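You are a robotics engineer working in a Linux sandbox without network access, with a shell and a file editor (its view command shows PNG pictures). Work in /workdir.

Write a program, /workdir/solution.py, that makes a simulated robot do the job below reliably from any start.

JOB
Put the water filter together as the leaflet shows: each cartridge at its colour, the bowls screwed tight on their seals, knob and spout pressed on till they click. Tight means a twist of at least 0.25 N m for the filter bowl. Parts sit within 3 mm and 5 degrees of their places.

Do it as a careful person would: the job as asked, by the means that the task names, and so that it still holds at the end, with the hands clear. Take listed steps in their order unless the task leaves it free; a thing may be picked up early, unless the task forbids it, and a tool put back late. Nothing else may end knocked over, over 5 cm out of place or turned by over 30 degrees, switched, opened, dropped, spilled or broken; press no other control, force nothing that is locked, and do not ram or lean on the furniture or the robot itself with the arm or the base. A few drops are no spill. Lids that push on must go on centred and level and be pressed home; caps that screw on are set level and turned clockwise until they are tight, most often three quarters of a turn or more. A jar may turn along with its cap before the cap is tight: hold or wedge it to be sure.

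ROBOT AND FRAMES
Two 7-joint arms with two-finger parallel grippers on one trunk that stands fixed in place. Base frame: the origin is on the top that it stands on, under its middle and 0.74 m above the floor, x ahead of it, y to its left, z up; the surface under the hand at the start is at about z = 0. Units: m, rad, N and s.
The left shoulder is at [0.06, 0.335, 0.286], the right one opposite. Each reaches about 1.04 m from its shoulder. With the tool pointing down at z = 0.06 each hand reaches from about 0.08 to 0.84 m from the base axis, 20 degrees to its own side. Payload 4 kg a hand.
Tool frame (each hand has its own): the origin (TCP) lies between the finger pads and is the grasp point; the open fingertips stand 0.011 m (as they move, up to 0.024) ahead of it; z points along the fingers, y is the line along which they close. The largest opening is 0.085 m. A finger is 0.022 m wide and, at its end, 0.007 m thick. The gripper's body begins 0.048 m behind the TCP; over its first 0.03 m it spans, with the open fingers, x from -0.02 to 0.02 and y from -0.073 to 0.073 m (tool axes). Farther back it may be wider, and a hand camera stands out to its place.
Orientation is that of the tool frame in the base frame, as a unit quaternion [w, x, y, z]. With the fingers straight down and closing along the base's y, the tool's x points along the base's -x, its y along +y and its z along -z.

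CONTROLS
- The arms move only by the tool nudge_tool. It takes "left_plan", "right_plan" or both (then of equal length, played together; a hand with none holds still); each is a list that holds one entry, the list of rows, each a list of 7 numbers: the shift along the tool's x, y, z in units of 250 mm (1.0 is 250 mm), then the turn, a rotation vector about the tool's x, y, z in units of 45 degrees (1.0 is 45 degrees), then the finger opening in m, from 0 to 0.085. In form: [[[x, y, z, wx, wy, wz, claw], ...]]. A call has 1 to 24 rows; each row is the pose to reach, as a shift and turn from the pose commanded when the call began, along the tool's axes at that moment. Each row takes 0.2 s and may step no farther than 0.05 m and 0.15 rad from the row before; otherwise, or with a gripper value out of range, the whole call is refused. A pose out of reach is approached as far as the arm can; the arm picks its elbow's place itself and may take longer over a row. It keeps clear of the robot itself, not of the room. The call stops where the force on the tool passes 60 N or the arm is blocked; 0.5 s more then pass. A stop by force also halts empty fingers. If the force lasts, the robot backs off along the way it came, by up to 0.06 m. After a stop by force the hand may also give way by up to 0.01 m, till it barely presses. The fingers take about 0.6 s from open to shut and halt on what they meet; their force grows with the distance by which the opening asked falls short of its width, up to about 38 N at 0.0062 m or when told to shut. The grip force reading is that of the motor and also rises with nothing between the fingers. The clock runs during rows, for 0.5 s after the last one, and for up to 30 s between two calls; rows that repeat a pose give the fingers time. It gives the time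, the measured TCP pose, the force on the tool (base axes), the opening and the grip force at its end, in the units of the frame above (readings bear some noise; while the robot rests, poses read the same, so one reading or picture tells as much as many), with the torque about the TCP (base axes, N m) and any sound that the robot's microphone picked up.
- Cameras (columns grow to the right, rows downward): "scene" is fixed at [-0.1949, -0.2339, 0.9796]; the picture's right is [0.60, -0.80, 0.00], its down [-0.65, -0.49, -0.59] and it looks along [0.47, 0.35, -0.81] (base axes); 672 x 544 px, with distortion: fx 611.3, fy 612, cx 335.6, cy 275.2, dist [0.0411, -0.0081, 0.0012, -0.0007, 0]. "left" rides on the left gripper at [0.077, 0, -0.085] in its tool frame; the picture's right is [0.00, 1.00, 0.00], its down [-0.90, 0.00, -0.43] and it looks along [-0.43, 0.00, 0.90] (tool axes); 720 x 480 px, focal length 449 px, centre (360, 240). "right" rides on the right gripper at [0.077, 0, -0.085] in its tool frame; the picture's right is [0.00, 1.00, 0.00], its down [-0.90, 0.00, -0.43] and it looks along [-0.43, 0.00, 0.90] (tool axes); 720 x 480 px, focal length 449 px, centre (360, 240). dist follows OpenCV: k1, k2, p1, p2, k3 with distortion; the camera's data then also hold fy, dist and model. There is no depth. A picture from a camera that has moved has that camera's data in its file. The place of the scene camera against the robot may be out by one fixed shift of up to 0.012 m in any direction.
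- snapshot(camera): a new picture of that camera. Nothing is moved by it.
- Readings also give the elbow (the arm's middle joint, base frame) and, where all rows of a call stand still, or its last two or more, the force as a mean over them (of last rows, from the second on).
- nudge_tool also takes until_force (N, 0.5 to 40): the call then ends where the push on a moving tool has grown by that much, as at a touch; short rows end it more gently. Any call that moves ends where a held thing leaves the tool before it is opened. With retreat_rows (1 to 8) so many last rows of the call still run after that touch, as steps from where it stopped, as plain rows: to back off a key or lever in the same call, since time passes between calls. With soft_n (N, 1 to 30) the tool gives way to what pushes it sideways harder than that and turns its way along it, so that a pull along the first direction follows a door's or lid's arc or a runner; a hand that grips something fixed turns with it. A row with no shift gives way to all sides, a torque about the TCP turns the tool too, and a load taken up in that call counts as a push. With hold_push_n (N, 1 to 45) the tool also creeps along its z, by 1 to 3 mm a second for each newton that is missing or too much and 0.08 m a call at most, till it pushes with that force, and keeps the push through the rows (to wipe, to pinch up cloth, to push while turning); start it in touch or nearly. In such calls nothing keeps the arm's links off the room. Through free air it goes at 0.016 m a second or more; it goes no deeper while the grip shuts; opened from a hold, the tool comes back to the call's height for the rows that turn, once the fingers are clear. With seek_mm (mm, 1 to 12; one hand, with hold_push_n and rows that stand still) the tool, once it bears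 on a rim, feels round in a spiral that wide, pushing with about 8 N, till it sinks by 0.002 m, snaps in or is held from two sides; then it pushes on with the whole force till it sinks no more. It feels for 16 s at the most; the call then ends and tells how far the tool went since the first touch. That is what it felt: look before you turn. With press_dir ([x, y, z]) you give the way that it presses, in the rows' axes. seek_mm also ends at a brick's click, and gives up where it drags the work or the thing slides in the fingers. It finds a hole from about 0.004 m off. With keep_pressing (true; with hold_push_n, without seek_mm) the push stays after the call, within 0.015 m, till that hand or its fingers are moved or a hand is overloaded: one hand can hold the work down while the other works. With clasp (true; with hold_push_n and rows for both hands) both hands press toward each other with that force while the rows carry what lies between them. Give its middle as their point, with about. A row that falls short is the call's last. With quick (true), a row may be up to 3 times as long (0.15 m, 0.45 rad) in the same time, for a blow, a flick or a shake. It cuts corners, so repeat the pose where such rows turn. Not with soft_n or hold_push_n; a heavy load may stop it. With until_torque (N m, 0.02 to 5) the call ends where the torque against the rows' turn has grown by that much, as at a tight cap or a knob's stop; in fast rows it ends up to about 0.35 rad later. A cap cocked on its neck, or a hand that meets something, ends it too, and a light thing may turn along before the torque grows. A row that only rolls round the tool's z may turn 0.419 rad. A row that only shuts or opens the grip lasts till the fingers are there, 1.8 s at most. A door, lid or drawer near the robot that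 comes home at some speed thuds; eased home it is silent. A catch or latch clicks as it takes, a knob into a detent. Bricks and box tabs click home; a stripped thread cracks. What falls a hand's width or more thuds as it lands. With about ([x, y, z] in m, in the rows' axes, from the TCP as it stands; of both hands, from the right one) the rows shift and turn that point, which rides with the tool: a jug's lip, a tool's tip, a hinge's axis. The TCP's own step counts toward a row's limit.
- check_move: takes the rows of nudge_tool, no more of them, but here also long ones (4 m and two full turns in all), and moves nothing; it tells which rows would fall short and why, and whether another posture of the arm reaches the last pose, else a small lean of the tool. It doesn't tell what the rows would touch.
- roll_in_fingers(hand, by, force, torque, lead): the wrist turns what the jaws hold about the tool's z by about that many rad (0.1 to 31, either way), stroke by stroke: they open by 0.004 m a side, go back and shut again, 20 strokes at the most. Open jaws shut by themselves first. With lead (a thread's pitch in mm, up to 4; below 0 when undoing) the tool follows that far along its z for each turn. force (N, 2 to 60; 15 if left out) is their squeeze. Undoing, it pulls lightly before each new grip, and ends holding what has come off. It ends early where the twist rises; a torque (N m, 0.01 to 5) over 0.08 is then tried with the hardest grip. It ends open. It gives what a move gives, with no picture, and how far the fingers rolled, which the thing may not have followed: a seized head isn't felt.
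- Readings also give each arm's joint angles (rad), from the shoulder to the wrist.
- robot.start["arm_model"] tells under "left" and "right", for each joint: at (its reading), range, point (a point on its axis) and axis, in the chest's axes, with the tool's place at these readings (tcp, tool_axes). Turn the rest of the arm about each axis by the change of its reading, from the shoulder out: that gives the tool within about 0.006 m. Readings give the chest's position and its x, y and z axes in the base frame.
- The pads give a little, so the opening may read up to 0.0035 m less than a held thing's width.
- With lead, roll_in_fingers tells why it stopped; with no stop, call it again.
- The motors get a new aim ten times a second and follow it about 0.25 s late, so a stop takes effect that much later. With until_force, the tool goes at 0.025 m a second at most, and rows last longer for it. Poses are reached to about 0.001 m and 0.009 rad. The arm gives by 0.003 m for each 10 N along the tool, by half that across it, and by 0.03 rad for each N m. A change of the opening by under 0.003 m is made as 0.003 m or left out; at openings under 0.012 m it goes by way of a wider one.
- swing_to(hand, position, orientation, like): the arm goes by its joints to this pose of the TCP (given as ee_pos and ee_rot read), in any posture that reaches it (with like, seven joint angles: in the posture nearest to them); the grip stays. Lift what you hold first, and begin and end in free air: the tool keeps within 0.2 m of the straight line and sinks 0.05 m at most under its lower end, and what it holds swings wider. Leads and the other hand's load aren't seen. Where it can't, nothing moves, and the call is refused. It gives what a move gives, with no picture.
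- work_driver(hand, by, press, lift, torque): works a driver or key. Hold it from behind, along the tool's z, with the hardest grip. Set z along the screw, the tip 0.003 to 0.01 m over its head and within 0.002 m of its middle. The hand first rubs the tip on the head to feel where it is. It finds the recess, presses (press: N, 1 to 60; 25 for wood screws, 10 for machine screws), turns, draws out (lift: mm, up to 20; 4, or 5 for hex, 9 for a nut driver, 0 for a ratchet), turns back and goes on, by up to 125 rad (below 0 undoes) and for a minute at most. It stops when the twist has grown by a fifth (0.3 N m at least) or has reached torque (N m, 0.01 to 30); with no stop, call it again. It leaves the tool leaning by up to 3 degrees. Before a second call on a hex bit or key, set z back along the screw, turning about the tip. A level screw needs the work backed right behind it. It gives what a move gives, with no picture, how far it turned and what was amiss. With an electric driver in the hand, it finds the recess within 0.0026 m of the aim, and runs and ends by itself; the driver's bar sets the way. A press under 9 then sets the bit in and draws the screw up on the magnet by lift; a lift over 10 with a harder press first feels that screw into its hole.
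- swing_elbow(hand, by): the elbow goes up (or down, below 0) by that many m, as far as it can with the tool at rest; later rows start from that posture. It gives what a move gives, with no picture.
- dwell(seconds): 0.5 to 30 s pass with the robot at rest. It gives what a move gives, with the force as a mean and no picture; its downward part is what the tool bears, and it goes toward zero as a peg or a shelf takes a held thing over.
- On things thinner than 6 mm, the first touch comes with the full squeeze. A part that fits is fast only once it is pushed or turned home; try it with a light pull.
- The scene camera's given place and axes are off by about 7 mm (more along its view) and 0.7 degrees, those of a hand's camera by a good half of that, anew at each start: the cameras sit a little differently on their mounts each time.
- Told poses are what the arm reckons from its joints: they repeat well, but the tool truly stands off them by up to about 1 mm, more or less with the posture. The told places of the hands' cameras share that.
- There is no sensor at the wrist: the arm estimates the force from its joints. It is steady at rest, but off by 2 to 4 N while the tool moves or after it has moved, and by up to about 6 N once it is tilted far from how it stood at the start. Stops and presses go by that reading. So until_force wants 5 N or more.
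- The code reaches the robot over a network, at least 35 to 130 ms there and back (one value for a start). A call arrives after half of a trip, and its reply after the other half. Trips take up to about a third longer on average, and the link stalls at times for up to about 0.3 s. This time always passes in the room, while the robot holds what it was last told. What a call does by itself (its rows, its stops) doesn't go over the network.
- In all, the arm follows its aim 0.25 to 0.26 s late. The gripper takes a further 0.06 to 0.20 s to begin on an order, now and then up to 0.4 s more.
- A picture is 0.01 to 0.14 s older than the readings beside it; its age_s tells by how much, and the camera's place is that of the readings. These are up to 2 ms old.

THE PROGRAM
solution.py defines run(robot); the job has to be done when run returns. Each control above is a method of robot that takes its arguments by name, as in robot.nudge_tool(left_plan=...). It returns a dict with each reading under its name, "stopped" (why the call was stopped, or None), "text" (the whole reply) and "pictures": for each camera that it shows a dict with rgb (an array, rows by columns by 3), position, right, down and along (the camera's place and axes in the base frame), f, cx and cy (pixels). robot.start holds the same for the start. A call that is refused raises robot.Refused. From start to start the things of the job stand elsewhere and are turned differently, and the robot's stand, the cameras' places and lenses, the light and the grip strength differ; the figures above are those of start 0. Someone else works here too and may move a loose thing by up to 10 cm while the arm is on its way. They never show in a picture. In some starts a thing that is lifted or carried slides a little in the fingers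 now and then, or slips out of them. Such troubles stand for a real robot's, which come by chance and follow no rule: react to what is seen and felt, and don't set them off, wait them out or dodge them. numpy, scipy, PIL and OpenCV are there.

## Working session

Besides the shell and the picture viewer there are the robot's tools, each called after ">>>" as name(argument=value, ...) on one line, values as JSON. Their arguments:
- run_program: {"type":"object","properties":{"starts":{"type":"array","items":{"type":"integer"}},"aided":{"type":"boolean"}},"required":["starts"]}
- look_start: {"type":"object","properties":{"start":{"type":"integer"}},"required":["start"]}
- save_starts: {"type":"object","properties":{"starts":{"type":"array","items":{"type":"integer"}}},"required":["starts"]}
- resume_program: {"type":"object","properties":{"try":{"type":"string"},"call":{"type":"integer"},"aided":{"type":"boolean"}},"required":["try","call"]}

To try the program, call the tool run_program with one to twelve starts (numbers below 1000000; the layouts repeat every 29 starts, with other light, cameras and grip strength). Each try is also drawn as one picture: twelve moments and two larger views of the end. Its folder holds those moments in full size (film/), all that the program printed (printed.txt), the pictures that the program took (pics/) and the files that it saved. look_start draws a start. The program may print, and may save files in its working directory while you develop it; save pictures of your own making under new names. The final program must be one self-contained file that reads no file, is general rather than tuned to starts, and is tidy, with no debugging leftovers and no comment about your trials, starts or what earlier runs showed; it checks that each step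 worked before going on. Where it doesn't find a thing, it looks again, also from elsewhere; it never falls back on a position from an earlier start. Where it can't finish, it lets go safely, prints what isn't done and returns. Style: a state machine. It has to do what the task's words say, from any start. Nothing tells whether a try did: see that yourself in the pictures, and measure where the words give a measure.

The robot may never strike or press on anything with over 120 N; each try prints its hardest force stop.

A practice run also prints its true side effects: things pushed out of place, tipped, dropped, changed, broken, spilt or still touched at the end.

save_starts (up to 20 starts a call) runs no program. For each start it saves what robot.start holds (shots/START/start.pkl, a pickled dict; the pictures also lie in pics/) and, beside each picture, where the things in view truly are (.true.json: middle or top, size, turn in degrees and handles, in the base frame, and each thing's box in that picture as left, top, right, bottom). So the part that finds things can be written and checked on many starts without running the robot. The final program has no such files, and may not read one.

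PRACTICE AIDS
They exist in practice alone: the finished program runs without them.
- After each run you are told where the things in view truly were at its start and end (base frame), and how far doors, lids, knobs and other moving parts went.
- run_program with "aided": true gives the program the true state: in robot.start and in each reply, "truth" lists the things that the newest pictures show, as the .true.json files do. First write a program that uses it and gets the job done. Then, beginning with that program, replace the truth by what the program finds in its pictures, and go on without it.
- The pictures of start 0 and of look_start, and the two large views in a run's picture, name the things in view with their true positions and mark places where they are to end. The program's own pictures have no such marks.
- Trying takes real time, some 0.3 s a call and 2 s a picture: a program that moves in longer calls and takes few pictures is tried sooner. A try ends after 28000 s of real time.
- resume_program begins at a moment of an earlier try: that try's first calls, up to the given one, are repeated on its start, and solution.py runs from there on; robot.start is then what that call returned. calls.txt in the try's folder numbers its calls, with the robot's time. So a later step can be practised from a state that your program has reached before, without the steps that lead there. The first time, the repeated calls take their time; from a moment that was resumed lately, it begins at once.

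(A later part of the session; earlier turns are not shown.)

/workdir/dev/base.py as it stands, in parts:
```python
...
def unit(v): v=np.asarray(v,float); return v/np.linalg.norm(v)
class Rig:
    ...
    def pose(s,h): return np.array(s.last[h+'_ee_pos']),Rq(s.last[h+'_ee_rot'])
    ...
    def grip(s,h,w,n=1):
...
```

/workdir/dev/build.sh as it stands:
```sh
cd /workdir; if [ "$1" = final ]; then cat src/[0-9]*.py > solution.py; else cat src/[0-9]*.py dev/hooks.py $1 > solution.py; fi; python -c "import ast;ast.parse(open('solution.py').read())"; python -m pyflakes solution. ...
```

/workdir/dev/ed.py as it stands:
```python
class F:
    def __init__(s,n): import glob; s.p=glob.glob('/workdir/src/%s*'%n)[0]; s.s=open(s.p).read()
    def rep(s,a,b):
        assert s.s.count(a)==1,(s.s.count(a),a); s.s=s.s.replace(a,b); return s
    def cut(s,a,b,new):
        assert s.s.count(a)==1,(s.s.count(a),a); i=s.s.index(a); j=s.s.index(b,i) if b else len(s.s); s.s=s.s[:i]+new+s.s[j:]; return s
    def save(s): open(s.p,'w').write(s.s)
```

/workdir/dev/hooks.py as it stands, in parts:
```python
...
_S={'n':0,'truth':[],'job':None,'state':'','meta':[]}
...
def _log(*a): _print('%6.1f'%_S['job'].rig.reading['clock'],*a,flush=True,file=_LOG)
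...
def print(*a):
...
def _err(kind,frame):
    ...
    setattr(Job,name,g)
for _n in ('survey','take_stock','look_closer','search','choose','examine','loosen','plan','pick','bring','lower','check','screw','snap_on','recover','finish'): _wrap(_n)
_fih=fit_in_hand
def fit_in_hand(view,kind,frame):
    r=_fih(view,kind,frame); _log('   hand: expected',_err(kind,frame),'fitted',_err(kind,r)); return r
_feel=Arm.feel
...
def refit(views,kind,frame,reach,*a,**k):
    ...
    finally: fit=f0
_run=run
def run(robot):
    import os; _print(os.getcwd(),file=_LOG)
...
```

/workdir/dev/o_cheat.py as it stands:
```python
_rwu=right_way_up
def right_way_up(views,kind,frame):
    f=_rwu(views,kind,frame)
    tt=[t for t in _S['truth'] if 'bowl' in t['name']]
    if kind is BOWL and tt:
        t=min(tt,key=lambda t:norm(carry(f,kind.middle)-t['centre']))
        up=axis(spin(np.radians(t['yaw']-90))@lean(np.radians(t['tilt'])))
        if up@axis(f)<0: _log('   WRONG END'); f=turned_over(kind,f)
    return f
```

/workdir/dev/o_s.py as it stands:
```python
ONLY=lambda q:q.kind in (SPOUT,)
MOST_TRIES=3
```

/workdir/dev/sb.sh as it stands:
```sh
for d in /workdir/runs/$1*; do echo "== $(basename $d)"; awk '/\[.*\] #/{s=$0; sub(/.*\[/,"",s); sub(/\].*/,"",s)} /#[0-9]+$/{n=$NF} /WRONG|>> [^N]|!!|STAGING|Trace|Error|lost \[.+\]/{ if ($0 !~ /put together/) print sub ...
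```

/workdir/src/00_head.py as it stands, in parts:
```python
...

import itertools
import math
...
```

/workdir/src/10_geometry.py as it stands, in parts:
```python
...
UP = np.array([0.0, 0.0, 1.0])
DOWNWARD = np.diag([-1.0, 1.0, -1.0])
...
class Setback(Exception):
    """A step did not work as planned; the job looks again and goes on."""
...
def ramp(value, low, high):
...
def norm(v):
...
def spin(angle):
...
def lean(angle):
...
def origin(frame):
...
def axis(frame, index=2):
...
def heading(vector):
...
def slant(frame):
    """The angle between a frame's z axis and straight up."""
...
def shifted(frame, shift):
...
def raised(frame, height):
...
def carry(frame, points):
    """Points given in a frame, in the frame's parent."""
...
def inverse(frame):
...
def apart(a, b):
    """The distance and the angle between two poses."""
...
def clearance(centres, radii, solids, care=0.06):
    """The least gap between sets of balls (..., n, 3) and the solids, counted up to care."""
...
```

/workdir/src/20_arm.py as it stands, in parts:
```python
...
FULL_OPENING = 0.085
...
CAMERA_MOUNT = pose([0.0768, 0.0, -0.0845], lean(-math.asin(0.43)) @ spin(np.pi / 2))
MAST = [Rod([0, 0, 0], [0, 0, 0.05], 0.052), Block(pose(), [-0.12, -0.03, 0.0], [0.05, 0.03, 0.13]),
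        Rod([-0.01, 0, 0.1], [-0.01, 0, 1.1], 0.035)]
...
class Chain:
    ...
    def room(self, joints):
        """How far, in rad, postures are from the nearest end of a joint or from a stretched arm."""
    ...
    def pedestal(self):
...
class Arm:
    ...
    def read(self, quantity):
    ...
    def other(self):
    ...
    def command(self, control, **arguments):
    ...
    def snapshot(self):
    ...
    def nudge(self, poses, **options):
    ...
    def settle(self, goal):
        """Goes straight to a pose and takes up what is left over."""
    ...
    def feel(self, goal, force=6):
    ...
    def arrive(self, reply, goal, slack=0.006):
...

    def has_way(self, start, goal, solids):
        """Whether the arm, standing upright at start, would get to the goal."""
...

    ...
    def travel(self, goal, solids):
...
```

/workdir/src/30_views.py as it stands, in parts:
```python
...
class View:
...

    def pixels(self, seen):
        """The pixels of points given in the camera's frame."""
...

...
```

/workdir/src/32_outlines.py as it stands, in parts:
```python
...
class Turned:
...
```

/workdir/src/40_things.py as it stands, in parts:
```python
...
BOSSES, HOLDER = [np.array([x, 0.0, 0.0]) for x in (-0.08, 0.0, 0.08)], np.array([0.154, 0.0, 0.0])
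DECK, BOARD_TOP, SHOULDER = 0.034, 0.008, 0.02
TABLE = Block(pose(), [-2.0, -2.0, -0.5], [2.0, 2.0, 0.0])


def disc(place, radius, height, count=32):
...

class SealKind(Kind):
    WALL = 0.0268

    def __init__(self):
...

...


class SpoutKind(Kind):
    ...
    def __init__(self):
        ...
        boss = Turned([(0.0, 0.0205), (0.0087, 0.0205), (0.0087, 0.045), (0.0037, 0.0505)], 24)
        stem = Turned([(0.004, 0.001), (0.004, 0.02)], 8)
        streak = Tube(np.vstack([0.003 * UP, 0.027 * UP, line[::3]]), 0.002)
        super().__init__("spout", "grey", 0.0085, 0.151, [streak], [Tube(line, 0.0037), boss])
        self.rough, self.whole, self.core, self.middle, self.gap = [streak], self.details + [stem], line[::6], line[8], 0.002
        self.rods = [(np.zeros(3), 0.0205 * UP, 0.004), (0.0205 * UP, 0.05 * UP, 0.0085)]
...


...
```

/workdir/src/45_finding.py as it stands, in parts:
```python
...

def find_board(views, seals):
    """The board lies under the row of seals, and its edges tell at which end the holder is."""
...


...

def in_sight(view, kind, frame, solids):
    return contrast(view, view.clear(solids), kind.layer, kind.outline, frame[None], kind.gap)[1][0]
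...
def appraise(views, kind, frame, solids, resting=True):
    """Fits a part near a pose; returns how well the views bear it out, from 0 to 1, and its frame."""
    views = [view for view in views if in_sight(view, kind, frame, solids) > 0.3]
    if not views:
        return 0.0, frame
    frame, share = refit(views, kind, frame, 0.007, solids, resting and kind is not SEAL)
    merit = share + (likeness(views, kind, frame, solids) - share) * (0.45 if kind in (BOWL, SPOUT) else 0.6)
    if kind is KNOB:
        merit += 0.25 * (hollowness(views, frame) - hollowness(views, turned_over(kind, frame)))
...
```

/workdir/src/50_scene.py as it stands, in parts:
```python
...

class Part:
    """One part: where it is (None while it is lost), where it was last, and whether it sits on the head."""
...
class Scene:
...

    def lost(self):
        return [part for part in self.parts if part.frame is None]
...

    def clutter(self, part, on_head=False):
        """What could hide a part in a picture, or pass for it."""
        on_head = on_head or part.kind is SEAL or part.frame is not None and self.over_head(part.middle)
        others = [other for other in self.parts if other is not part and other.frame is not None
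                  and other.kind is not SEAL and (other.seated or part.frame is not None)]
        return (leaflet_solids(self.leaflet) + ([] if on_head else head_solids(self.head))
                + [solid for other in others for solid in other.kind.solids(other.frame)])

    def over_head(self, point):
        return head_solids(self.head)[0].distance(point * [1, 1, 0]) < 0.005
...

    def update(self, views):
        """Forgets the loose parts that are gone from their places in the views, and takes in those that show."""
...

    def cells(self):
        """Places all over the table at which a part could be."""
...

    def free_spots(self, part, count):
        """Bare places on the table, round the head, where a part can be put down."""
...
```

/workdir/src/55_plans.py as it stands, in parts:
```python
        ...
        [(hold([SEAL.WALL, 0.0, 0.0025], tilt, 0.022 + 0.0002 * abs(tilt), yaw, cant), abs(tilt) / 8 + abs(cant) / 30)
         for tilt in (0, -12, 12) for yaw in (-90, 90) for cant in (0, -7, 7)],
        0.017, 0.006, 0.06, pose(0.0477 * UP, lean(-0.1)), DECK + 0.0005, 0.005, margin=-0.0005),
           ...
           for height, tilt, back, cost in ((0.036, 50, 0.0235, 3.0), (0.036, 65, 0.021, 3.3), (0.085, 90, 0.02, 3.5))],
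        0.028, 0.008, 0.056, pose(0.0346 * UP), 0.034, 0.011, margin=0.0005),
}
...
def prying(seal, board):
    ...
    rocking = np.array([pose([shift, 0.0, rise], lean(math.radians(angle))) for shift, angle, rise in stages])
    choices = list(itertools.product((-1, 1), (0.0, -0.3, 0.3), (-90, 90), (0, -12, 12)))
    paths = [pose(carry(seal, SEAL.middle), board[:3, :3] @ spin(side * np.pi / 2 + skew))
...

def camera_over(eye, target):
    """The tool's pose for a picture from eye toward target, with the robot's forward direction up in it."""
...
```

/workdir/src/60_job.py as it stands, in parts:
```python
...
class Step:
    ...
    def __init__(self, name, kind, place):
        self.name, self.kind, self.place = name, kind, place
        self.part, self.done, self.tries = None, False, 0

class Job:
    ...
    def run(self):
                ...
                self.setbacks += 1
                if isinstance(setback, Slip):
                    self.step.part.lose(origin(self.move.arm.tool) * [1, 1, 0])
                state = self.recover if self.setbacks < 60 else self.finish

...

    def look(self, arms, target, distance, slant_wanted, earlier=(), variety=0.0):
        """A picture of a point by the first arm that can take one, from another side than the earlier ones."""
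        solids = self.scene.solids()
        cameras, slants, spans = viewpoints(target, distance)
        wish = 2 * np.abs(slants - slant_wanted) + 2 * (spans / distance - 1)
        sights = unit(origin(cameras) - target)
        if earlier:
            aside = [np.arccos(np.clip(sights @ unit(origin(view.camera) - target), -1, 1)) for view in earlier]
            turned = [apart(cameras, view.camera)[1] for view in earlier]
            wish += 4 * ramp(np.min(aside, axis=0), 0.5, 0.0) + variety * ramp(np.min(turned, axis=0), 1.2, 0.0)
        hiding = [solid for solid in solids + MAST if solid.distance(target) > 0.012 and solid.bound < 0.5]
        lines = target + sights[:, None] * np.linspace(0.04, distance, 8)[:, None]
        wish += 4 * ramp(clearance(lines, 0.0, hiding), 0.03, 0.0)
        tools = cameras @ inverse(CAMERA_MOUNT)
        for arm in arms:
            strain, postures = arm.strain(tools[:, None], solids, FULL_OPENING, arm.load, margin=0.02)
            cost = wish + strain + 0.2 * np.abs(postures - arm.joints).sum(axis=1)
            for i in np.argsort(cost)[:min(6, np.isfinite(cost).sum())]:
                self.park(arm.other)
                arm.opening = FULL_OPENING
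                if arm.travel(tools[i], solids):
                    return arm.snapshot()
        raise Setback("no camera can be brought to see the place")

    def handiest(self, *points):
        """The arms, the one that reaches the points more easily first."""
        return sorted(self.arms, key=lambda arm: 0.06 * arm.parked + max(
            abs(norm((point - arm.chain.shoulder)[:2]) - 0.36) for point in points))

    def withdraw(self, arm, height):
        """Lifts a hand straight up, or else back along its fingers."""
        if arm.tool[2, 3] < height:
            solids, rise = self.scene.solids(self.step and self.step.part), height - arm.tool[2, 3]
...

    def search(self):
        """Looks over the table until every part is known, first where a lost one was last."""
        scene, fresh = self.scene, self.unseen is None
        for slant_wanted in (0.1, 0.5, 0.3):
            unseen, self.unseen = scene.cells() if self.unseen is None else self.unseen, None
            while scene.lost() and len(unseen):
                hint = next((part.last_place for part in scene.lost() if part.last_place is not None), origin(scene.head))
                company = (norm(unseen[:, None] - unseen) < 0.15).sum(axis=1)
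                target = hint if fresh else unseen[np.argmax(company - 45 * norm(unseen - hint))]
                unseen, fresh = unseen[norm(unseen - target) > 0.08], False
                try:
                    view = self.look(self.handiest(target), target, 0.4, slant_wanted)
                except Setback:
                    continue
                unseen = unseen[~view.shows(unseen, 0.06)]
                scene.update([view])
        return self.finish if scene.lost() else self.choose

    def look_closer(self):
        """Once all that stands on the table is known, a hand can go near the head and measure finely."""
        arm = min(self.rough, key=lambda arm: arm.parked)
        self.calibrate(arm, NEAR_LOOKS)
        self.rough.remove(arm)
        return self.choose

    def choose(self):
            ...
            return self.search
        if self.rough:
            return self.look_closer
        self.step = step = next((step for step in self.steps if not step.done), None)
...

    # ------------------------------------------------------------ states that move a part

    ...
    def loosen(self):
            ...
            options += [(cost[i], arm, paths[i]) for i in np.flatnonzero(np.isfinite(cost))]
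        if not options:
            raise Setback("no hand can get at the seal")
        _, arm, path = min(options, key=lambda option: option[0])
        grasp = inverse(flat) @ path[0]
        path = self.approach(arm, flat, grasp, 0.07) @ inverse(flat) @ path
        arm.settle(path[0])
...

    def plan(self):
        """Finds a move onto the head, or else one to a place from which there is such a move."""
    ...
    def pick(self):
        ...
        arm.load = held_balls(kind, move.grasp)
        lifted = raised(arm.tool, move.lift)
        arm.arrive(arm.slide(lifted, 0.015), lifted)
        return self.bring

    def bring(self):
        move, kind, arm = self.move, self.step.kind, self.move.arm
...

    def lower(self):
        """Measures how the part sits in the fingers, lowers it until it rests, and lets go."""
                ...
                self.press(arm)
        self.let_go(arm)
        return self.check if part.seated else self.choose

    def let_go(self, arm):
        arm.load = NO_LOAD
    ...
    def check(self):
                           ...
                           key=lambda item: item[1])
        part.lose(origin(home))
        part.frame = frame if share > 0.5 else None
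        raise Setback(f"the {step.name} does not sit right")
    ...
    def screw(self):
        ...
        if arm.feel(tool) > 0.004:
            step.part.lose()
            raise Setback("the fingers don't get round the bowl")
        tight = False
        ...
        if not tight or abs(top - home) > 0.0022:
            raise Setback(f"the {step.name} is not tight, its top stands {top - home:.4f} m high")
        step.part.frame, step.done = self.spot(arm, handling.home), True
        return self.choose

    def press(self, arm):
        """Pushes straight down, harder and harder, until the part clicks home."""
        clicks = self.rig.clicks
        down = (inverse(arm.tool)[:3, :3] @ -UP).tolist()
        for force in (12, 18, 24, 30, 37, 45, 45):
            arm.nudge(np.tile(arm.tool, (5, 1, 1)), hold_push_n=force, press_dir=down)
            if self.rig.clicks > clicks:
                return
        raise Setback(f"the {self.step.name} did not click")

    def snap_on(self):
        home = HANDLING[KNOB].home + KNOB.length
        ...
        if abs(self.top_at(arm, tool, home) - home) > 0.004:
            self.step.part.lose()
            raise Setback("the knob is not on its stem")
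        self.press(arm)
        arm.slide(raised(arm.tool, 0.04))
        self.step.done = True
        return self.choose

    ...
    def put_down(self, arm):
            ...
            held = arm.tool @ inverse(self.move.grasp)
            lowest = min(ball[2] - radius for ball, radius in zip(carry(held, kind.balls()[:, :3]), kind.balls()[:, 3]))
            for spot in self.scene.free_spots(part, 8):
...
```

```bash
cd /workdir/dev && python - <<'E'
from ed import F
f=F('30')
f.rep('''    def pixels(self, seen):''','''    def move(self, change):
        """Takes the view over into another measure of the room."""
        self.told, self.tool = change @ self.told, change @ self.tool

    def pixels(self, seen):''').save()

f=F('40')
f.rep('''        stem = Turned([(0.004, 0.001), (0.004, 0.02)], 8)
''','')
f.rep("self.rough, self.whole, self.core, self.middle, self.gap = [streak], self.details + [stem], line[::6], line[8], 0.002","self.rough, self.core, self.middle, self.gap = [streak], line[::6], line[8], 0.002")
f.rep('''DECK, BOARD_TOP, SHOULDER = 0.034, 0.008, 0.02
''','''DECK, BOARD_TOP, SHOULDER = 0.034, 0.008, 0.02
BOARD_END = np.array([-0.118, 0.0, 0.0])
IN_HOLDER = pose(HOLDER + 0.0215 * UP, lean(0.033)) @ pose(-0.01 * UP)
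''')
f.rep('''

class SealKind(Kind):''','''
    def lowest(self, frame):
        balls = self.balls()
        return np.min(carry(frame, balls[:, :3])[:, 2] - balls[:, 3])


class SealKind(Kind):''')
f.save()

f=F('45')
f.cut("def fit_in_hand(","def in_sight(",'''def fit_in_hand(views, tool, kind, frame):
    """Where a held part truly is; it may have slid along the pads or turned between them."""
    play = [0.003, 0.002, 0.003, 0.2, 0.15, 0.1] if kind is SEAL else [0.003, 0.0004, 0.003, 0.008, 0.06, 0.008]
    best, merit = frame, 0.35
    for slide, reach, doubt in ((0.0, 0.0015, 0.0), (0.0, 0.007, 0.05), (0.008, 0.007, 0.1), (0.016, 0.007, 0.1)):
        held, share = fit_about(views, kind.stages(reach), raised(frame, -slide), raised(tool, -slide), play)
        if share - doubt > merit:
            best, merit = held, share - doubt
    return best


''')
f.rep('''    frame, share = refit(views, kind, frame, 0.007, solids, resting and kind is not SEAL)
    merit = share + (likeness(views, kind, frame, solids) - share) * (0.45 if kind in (BOWL, SPOUT) else 0.6)
''','''    frame, merit = refit(views, kind, frame, 0.007, solids, resting and kind is not SEAL)
    if kind.layer != "grey" or kind.lowest(frame) < BOARD_TOP:
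        merit += (likeness(views, kind, frame, solids) - merit) * (0.45 if kind in (BOWL, SPOUT) else 0.6)
''')
f.rep('''    """Fits a part near a pose; returns how well the views bear it out, from 0 to 1, and its frame."""
''','''    """Fits a part near a pose; returns how well edges and colour bear it out, from 0 to 1, and its frame.

    A grey part stands out by its colour only against the table.
    """
''')
f.rep('''def find_board(views, seals):''','''def hangs(view, board, height):
    """Whether a view shows the board lifted by that much at its holder, and not flat."""
    lifted = board @ pose(BOARD_END, lean(-height / norm(HOLDER - BOARD_END))) @ pose(-BOARD_END)
    return fit_board([view], lifted)[1] > max(fit_board([view], board)[1] + 0.15, 0.55)


def find_board(views, seals):''')
f.save()

f=F('50')
f.cut("class Part:","    def lost(self)",'''SURE, LIKELY = 0.6, 0.43


class Part:
    """One part: where it is (None while it is lost), whether it sits on the head, and how often it has given trouble."""

    def __init__(self, kind):
        self.kind, self.frame, self.seated, self.troubles = kind, None, False, 0

    @property
    def middle(self):
        return carry(self.frame, self.kind.middle)


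class Scene:
    """The things on the table. Hints are places at which a lost part may be, with their merit and its kind."""

    def __init__(self, rig):
        self.rig, self.hints = rig, []
        self.head = self.leaflet = self.board = None
        self.parts = [Part(kind) for kind in [SEAL] * 3 + list(CARTRIDGES.values()) + [BOWL] * 3 + [KNOB, SPOUT]]
        self.spout = self.parts[-1]

    def lose(self, part, place=None):
        self.hints.append((1.0, part.kind, part.middle if place is None else place))
        part.frame, part.seated = None, False

''')
f.cut("    def clutter(","    def over_head(",'''    def clutter(self, part, on_head=False):
        """What could hide a part in a picture, or pass for it."""
        on_head = on_head or part.kind is SEAL or part.frame is not None and self.over_head(part.middle)
        others = [other for other in self.parts if other is not part and other.frame is not None and other.kind is not SEAL]
        return (leaflet_solids(self.leaflet) + ([] if on_head else head_solids(self.head))
                + [solid for other in others for solid in other.kind.solids(other.frame)])

''')
f.cut("    def update(self, views)","    def cells(",'''    def in_holder(self, spout):
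        return slant(spout) < 0.14 and norm(origin(inverse(self.board @ IN_HOLDER) @ spout)) < 0.01

    def borne(self, seal):
        """A seal's frame, lifted out of whatever it lies on."""
        frames, balls = raised(seal, np.arange(0.0, 0.005, 0.0005)), SEAL.balls()
        gaps = clearance(carry(frames, balls[:, :3]), balls[:, 3], [TABLE] + board_solids(self.board) + head_solids(self.head))
        return frames[np.argmax(gaps > -0.0012)]

    def update(self, views):
        """Forgets the loose parts that are gone from their places in the views, and takes in those that show."""
        for part in self.parts:
            if part.frame is not None and not part.seated:
                self.follow(part, views)
        for kind in dict.fromkeys(part.kind for part in self.lost()):
            if kind is SPOUT and self.board is None:
                self.take_in_board(views)
            else:
                self.take_in(kind, views)

    def follow(self, part, views):
        kind, clutter = part.kind, self.clutter(part)
        views = [view for view in views if in_sight(view, kind, part.frame, clutter) > 0.8]
        upright_spout = kind is SPOUT and slant(part.frame) < 0.14
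        if views and not upright_spout and (before := likeness(views, kind, part.frame, clutter)) < 0.7:
            merit, frame = appraise(views, kind, part.frame, clutter)
            if merit < LIKELY:
                self.lose(part)
            elif likeness(views, kind, frame, clutter) > before + 0.15:
                part.frame = frame

    def take_in(self, kind, views):
        clutter, cells = self.clutter(Part(kind), on_head=kind.layer != "grey"), self.cells()
        starts = rough_poses(views, kind, clutter)
        if kind is SPOUT:
            starts += [self.board @ IN_HOLDER, *(self.head @ pose(SOCKET + HANDLING[SPOUT].home * UP) @ SPINS[::2])]
        for merit, frame in candidates(views, kind, starts, clutter):
            middle = carry(frame, kind.middle)
            waiting = [part for part in self.lost() if part.kind is kind]
            taken = any(part.frame is not None and part.kind.layer == kind.layer
                        and norm(part.middle - middle) < max(kind.radius, part.kind.radius) + 0.012 for part in self.parts)
            if waiting and not taken and merit > LIKELY and norm((cells - middle)[:, :2]).min() < 0.05:
                if merit > SURE:
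                    waiting[0].frame = frame
                else:
                    self.hints.append((merit, kind, middle))

    def take_in_board(self, views):
        """The spout first stands in its holder on the board, under the seals."""
        self.board = find_board(views, [part.frame for part in self.parts if part.kind is SEAL and part.frame is not None])
        if self.board is not None:
            self.spout.frame = self.board @ IN_HOLDER

    def follow_board(self, views):
        """The light board is easily shifted, and the spout goes with it."""
        clutter = self.clutter(Part(BOWL))
        board, share = fit_board(views, self.board, clutter)
        if share < 0.6:
            board, share = fit_board(views, self.board, clutter, reach=0.016)
        if share > 0.55:
            if self.in_holder(self.spout.frame):
                self.spout.frame = board @ IN_HOLDER
            self.board = board

''')
f.cut("    def free_spots(",None,'''    def free_spots(self, part, near, count):
        """Bare places on the table, round the head and near a point, where a part can be put down."""
        x, y = np.meshgrid(np.arange(-0.3, 0.46, 0.04), np.arange(-0.24, 0.13, 0.04))
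        spots = carry(self.head, np.column_stack([x.ravel(), y.ravel(), 0 * x.ravel()]))
        solids = self.solids(part)[1:] + MAST + [arm.chain.pedestal() for arm in self.rig.arms.values()]
        needed = 0.03 + part.kind.length / 2
        gap = clearance(spots[:, None] + 0.02 * UP, 0.0, solids, care=needed + 0.03)
        chosen = []
        for i in np.argsort(0.1 * (norm(spots - origin(self.head)) + norm(spots - near)) - gap):
            if gap[i] > needed and spots[i, 0] > 0.15 and all(norm(spots[i] - spot) > 0.1 for spot in chosen):
                chosen.append(spots[i])
        return chosen[:count]

''')
f.save()

f=F('55')
f.rep("for tilt in (0, -12, 12) for yaw in (-90, 90) for cant in (0, -7, 7)]","for tilt in (0, -12, 12, -24, 24) for yaw in (-90, 90) for cant in (0, -7, 7)]")
f.rep("0.028, 0.008, 0.056, pose(0.0346 * UP), 0.034, 0.011, margin=0.0005)","0.028, 0.008, 0.056, pose(0.0368 * UP), 0.0355, 0.009, margin=0.0005)")
f.cut("    choices = list(itertools.product((-1, 1), (0.0,","def camera_over",'''    choices = list(itertools.product((-1, 1), np.arange(-6, 6) * np.pi / 12, (-90, 90), (0, -12, 12, -24, 24)))
    paths = [pose(carry(seal, SEAL.middle), board[:3, :3] @ spin(side * np.pi / 2 + skew))
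             @ rocking @ hold(np.zeros(3), tilt, 0.0155, yaw) for side, skew, yaw, tilt in choices]
    return np.array(paths), np.array([1.5 * abs(skew) + abs(tilt) / 10 for _, skew, _, tilt in choices])


def drawing(spout, height):
    """Frames through which the spout leaves its holder.

    It is set upright and then leans as the light board would if it came along, so that the stem can't wedge.
    """
    upright = pose(carry(spout, 0.01 * UP) - 0.01 * UP, spin(heading(axis(spout, 0))))
    rises = np.linspace(0.0, height, 7)
    return upright @ pose(np.outer(rises, UP), lean(-rises / norm(HOLDER - BOARD_END)))


''')
f.save()

f=F('60')
f.rep("self.part, self.done, self.tries = None, False, 0","self.part, self.done, self.tries, self.clicks = None, False, 0, 0")
f.rep('''                if isinstance(setback, Slip):
                    self.step.part.lose(origin(self.move.arm.tool) * [1, 1, 0])
''','''                if self.step:
                    self.step.part.troubles += 1
                if isinstance(setback, Slip):
                    self.scene.lose(self.step.part, origin(self.move.arm.tool) * [1, 1, 0])
''')
f.cut("    def look(self, arms","    def handiest(",'''    def look(self, arms, target, distance, slant_wanted, earlier=(), variety=0.0):
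        """A picture of a point by the first arm that can take one, from another side than the earlier ones.

        What the other hand holds is seen from its side, along the line on which the fingers close.
        """
        solids, holders = self.scene.solids(), [arm for arm in self.arms if len(arm.load)]
        cameras, slants, spans = viewpoints(target, distance)
        wish = 2 * np.abs(slants - slant_wanted) + 2 * (spans / distance - 1)
        sights = unit(origin(cameras) - target)
        if earlier:
            aside = [np.arccos(np.clip(sights @ unit(origin(view.camera) - target), -1, 1)) for view in earlier]
            turned = [apart(cameras, view.camera)[1] for view in earlier]
            wish += 4 * ramp(np.min(aside, axis=0), 0.5, 0.0) + variety * ramp(np.min(turned, axis=0), 1.2, 0.0)
        for holder in holders:
            solids = solids + holder.chain.solids(holder.joints)
            wish += 5 * (1 - np.abs(sights @ axis(holder.tool, 1)))
        hiding = [solid for solid in solids + MAST if solid.distance(target) > 0.012 and solid.bound < 0.5]
        lines = target + sights[:, None] * np.linspace(0.04, distance, 8)[:, None]
        wish += 4 * ramp(clearance(lines, 0.0, hiding), 0.03, 0.0)
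        tools = cameras @ inverse(CAMERA_MOUNT)
        for arm in arms:
            strain, postures = arm.strain(tools[:, None], solids, FULL_OPENING, margin=0.02 + 0.02 * len(holders))
            cost = wish + strain + 0.2 * np.abs(postures - arm.joints).sum(axis=1)
            for i in np.argsort(cost)[:min(6, np.isfinite(cost).sum())]:
                if not holders:
                    self.park(arm.other)
                arm.opening = FULL_OPENING
                if arm.travel(tools[i], solids):
                    return arm.snapshot()
        raise Setback("no camera can be brought to see the place")

''')
f.cut("    def search(self)","    def look_closer(",'''    def search(self):
        """Looks for the parts that aren't known: from two sides where there is a hint of one, else all over the table."""
        scene = self.scene
        last = max(scene.hints, key=lambda hint: hint[0], default=(0.0, None, origin(scene.head)))[2]
        for tilt in (0.15, 0.5, 0.3):
            unseen, self.unseen, visited = scene.cells() if self.unseen is None else self.unseen, None, []
            while scene.lost() and len(unseen):
                hints = [(merit, place) for merit, kind, place in scene.hints if any(part.kind is kind for part in scene.lost())
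                         and all(norm(place - other) > 0.05 for other in visited)]
                if hints:
                    target, looks = max(hints, key=lambda hint: hint[0])[1], [(0.32, tilt), (0.32, 0.6)]
                    visited.append(target)
                else:
                    company = (norm(unseen[:, None] - unseen) < 0.15).sum(axis=1)
                    target, looks = unseen[np.argmax(company - 45 * norm(unseen - last))], [(0.4, tilt)]
                unseen, views = unseen[norm(unseen - target) > 0.08], []
                with contextlib.suppress(Setback):
                    for distance, slant_wanted in looks:
                        views.append(self.look(self.handiest(target), target, distance, slant_wanted, views))
                        unseen = unseen[~views[-1].shows(unseen, 0.06)]
                if views:
                    scene.update(views)
        return self.finish if scene.lost() else self.choose

''')
f.cut("        if self.rough:\n","    # ------------------------------------------------------------ states that move a part",'''        self.scene.hints.clear()
        if self.rough:
            return self.look_closer
        step = next((step for step in self.steps if not step.done), None)
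        if step is None or step.tries >= MOST_TRIES:
            return self.finish
        self.step, self.rig.whim = step, min(0.5 * max(step.tries - 1, 0), 2.0)
        step.tries += 1
        if step.part and step.part.seated:
            return self.check
        place = carry(self.scene.head, step.place)
        step.part = min((part for part in self.scene.parts if part.kind is step.kind and not part.seated),
                        key=lambda part: norm(part.middle - place) + 0.3 * part.troubles - 0.7 * (part is step.part))
        return self.examine

    def examine(self):
        """Measures the part from two sides, or from more while the pictures leave a doubt."""
        scene, part, kind = self.scene, self.step.part, self.step.kind
        arms, views, place = self.handiest(part.middle, carry(scene.head, self.step.place)), [], part.middle
        for tilt in (0.2, 0.6, 0.7, 0.45):
            views.append(self.look(arms, part.middle, 0.24 + kind.length / 2, tilt, views))
            scene.update(views[-1:])
            if scene.lost() or norm(part.middle - place) > 0.025:
                return self.choose
            if len(views) > 1:
                if kind in (SEAL, SPOUT):
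                    scene.follow_board(views)
                merit, frame, sure = measure(views, kind, part.frame, scene.clutter(part))
                part.frame = scene.borne(frame) if kind is SEAL else frame
                if sure and merit > SURE:
                    break
        if merit < LIKELY:
            scene.lose(part)
            raise Setback(f"the pictures of the {kind.name} don't agree")
        return self.loosen if kind is SEAL and scene.on_boss(part.frame) else self.plan

''')
f.cut("        if not options:\n","        path = self.approach(arm, flat",'''        for _, arm, path in sorted(options, key=lambda option: option[0])[:30]:
            grasp = inverse(flat) @ path[0]
            if (next(self.onto_head(self.scene.borne(path[-1] @ inverse(grasp))), None)
                    and arm.has_way(arm.tool, backed(path[0], APPROACH[-1]), self.scene.solids())):
                break
        else:
            raise Setback("no hand can get at the seal")
''')
f.cut("    def plan(self)","    def has_way(",'''    def onto_head(self, frame, any_turn=False):
        """The moves that bring the part from a frame to its place; the spout's gooseneck has to end over the knob."""
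        step, handling = self.step, HANDLING[self.step.kind]
        turns = GOOSENECK[None] if step.kind is SPOUT and not any_turn else SPINS
        return moves(self.arms, step.kind, frame, self.scene.head @ pose(step.place) @ turns @ handling.seat,
                     handling.entry + 0.018 - handling.seat[2, 3], self.scene.solids(step.part), np.inf if any_turn else 3.0)

    def plan(self):
        """Finds a move onto the head, or else one to a place from which there is such a move."""
        kind, part, solids = self.step.kind, self.step.part, self.scene.solids(self.step.part)

        def by_the_way():
            if kind is SPOUT:
                yield from itertools.islice(self.onto_head(part.frame, any_turn=True), 6)
            for spot in self.scene.free_spots(part, part.middle, 6):
                for frame in shifted(kind.stagings, spot):
                    ways = list(itertools.islice(moves(self.arms, kind, part.frame, alike(kind, frame), 0.05, solids), 2))
                    if ways and next(self.onto_head(frame), None):
                        yield from ways

        for self.move in itertools.chain(itertools.islice(self.onto_head(part.frame), 12), by_the_way()):
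            if self.has_way(self.move, solids):
                return self.pick
        raise Setback(f"no hand can bring the {kind.name} to its place")

''')
f.cut("        lifted = raised(arm.tool, move.lift)\n","    def bring(",'''        lifted, self.step.clicks = raised(arm.tool, move.lift), self.rig.clicks
        if kind is SPOUT and self.scene.in_holder(frame):
            self.draw_out(arm, drawing(frame, 0.03) @ move.grasp)
        arm.arrive(arm.slide(lifted, 0.015), lifted)
        return self.bring

    def draw_out(self, arm, path):
        """Takes the spout out of its holder, and sees that the board stays behind."""
        arm.settle(path[0])
        arm.arrive(arm.play(path, 0.004), path[-1])
        if hangs(arm.snapshot(), self.scene.board, 0.03):
            arm.play(path[::-1], 0.004)
            self.let_go(arm)
            raise Setback("the board came up with the spout")

''')
f.cut("    def lower(self)","    def let_go(",'''    def side_view(self, arm, frame):
        """The other hand's picture of what a hand holds, in the holder's measure of the room; None if there is none."""
        with contextlib.suppress(Setback):
            view = self.look([arm.other], carry(frame, 0.04 * UP), 0.27, 0.85)
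            view.move(self.heads[arm] @ inverse(self.heads[arm.other]))
            return view
        return None

    def lower(self):
        """Measures how the part sits in the fingers, lowers it until it rests, and lets go."""
        move, part, kind, arm = self.move, self.step.part, self.step.kind, self.move.arm
        for number, aside in enumerate((0.0, 0.0, 0.0025, -0.0025)):
            held, views = arm.tool @ inverse(move.grasp), [arm.snapshot()]
            if (kind is SPOUT or number) and (view := self.side_view(arm, held)):
                views = [view] if kind is SPOUT else views + [view]
            seen = inverse(fit_in_hand(views, arm.tool, kind, held)) @ arm.tool
            move.grasp = seen if kind is SEAL else centred(seen, move.grasp)
            goal = move.target @ move.grasp
            goal = shifted(goal, aside * unit(np.cross(axis(goal, 1), UP)))
            arm.settle(raised(goal, move.drop - 0.008))
            if arm.feel(raised(goal, -0.012)) - 0.012 < HANDLING[kind].slack:
                break
            arm.settle(raised(goal, move.drop))
        else:
            raise Setback(f"the {kind.name} does not go down into its place")
        part.frame, part.seated = move.target, self.on_head(move.target)
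        if kind is SPOUT and part.seated:
            ready = apart(move.target, self.spot(arm) @ GOOSENECK)[1] < 0.05 and move.grasp[2, 3] > 0.11
            part.seated = ready and self.press(arm)
        self.let_go(arm)
        return self.check if part.seated else self.choose

''')
f.rep('''        part.lose(origin(home))
''','''        self.scene.lose(part, origin(home))
''')
f.rep('''            step.part.lose()
''','''            self.scene.lose(step.part)
''')
f.rep('''            raise Setback(f"the {step.name} is not tight, its top stands {top - home:.4f} m high")
        step.part.frame, step.done = self.spot(arm, handling.home), True
        return self.choose
''','''            print(f"The {step.name} is not tight; its top stands {top - home:.4f} m high.")
            return self.unscrew
        step.part.frame, step.done = self.spot(arm, handling.home), True
        return self.choose

    def unscrew(self):
        """Undoes a bowl that has not gone home, and sets it level on its thread again."""
        handling = HANDLING[BOWL]
        arm, tool = self.over_place(handling.seat[2, 3] + 0.083, handling.opening + 0.006)
        arm.feel(tool)
        arm.command("roll_in_fingers", hand=arm.name, by=-26, force=30, lead=-3)
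        arm.grip(handling.width - 0.009)
        level = pose([*origin(tool)[:2], arm.tool[2, 3]], spin(heading(-axis(arm.tool, 0))) @ DOWNWARD)
        arm.slide(raised(level, 0.006), 0.004)
        arm.feel(raised(level, -0.012))
        self.let_go(arm)
        return self.choose
''')
f.cut("    def press(self","    def snap_on(",'''    def press(self, arm):
        """Pushes straight down, harder and harder; returns whether the part has clicked home."""
        down = (inverse(arm.tool)[:3, :3] @ -UP).tolist()
        for force in (12, 18, 24, 30, 37, 45, 45):
            if self.rig.clicks == self.step.clicks:
                arm.nudge(np.tile(arm.tool, (5, 1, 1)), hold_push_n=force, press_dir=down)
        if self.rig.clicks == self.step.clicks:
            arm.slide(raised(arm.tool, -0.017), 0.002)
        return self.rig.clicks > self.step.clicks

''')
f.rep('''            self.step.part.lose()
            raise Setback("the knob is not on its stem")
        self.press(arm)
        arm.slide(raised(arm.tool, 0.04))
        self.step.done = True
''','''            self.scene.lose(self.step.part)
            raise Setback("the knob is not on its stem")
        self.step.done = self.press(arm)
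        arm.slide(raised(arm.tool, 0.04))
''')
f.cut("            lowest = min(ball","        self.let_go(arm)\n\n    def finish",'''            for spot in self.scene.free_spots(part, origin(held), 8):
                goal = shifted(arm.tool, spot - carry(held, kind.middle) * [1, 1, 0] - kind.lowest(held) * UP)
                if arm.travel(raised(goal, 0.03), self.scene.solids(part)):
                    arm.feel(raised(goal, -0.015))
                    break
            self.scene.lose(part, carry(arm.tool @ inverse(self.move.grasp), kind.middle) * [1, 1, 0])
''')
f.save()
F('00').rep("import itertools","import contextlib\nimport itertools").save()
E
python - <<'E'
p='hooks.py'; s=open(p).read()
s=s.replace("""def fit_in_hand(view,kind,frame):
    r=_fih(view,kind,frame); _log('   hand: expected'""","""def fit_in_hand(views,tool,kind,frame):
    r=_fih(views,tool,kind,frame); _log('   hand',[v.arm.name[0] for v in views],'expected'""")
s=s.replace("'screw','snap_on','recover'","'screw','unscrew','snap_on','recover'")
s=s.replace("_run=run\n","""_measure=measure
def measure(views,kind,frame,solids):
    r=_measure(views,kind,frame,solids); _log('   measure',len(views),'%.2f'%r[0],'' if r[2] else 'UNSURE'); return r
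_hangs=hangs
def hangs(view,board,height):
    global fit_board
    f0=fit_board; q=[]
    def g(*a,**k):
        r=f0(*a,**k); q.append(round(float(r[1]),2)); return r
    fit_board=g
    try: r=_hangs(view,board,height)
    finally: fit_board=f0
    _log('   hangs',r,q,[(t['centre'],t['tilt']) for t in _S['truth'] if 'board' in t['name']]); return r
_lose=Scene.lose
def lose(self,part,place=None):
    _log('   LOSE',part.kind.name,_err(part.kind,part.frame) if part.frame is not None else ''); _lose(self,part,place)
Scene.lose=lose
_run=run
""")
open(p,'w').write(s)
E
cat > o_cap.py <<'E'
MOST_TRIES=5
_choose=Job.choose
def choose(self):
    return self.finish if self.rig.reading['clock']>2000 else _choose(self)
Job.choose=choose
_look=Job.look
def look(self,*a,**k):
    if _S['state']=='search' and _S.get('looks',0)>30: raise Setback('dev cap')
    r=_look(self,*a,**k)
    if _S['state']=='search': _S['looks']=_S.get('looks',0)+1
    return r
Job.look=look
E
sed -i 's/WRONG|/LOSE|UNSURE|hangs True|/' sb.sh; rm -f o_cheat.py; cd .. && sh dev/build.sh "dev/o_cap.py dev/o_s.py" && echo built
```

```text
built
```

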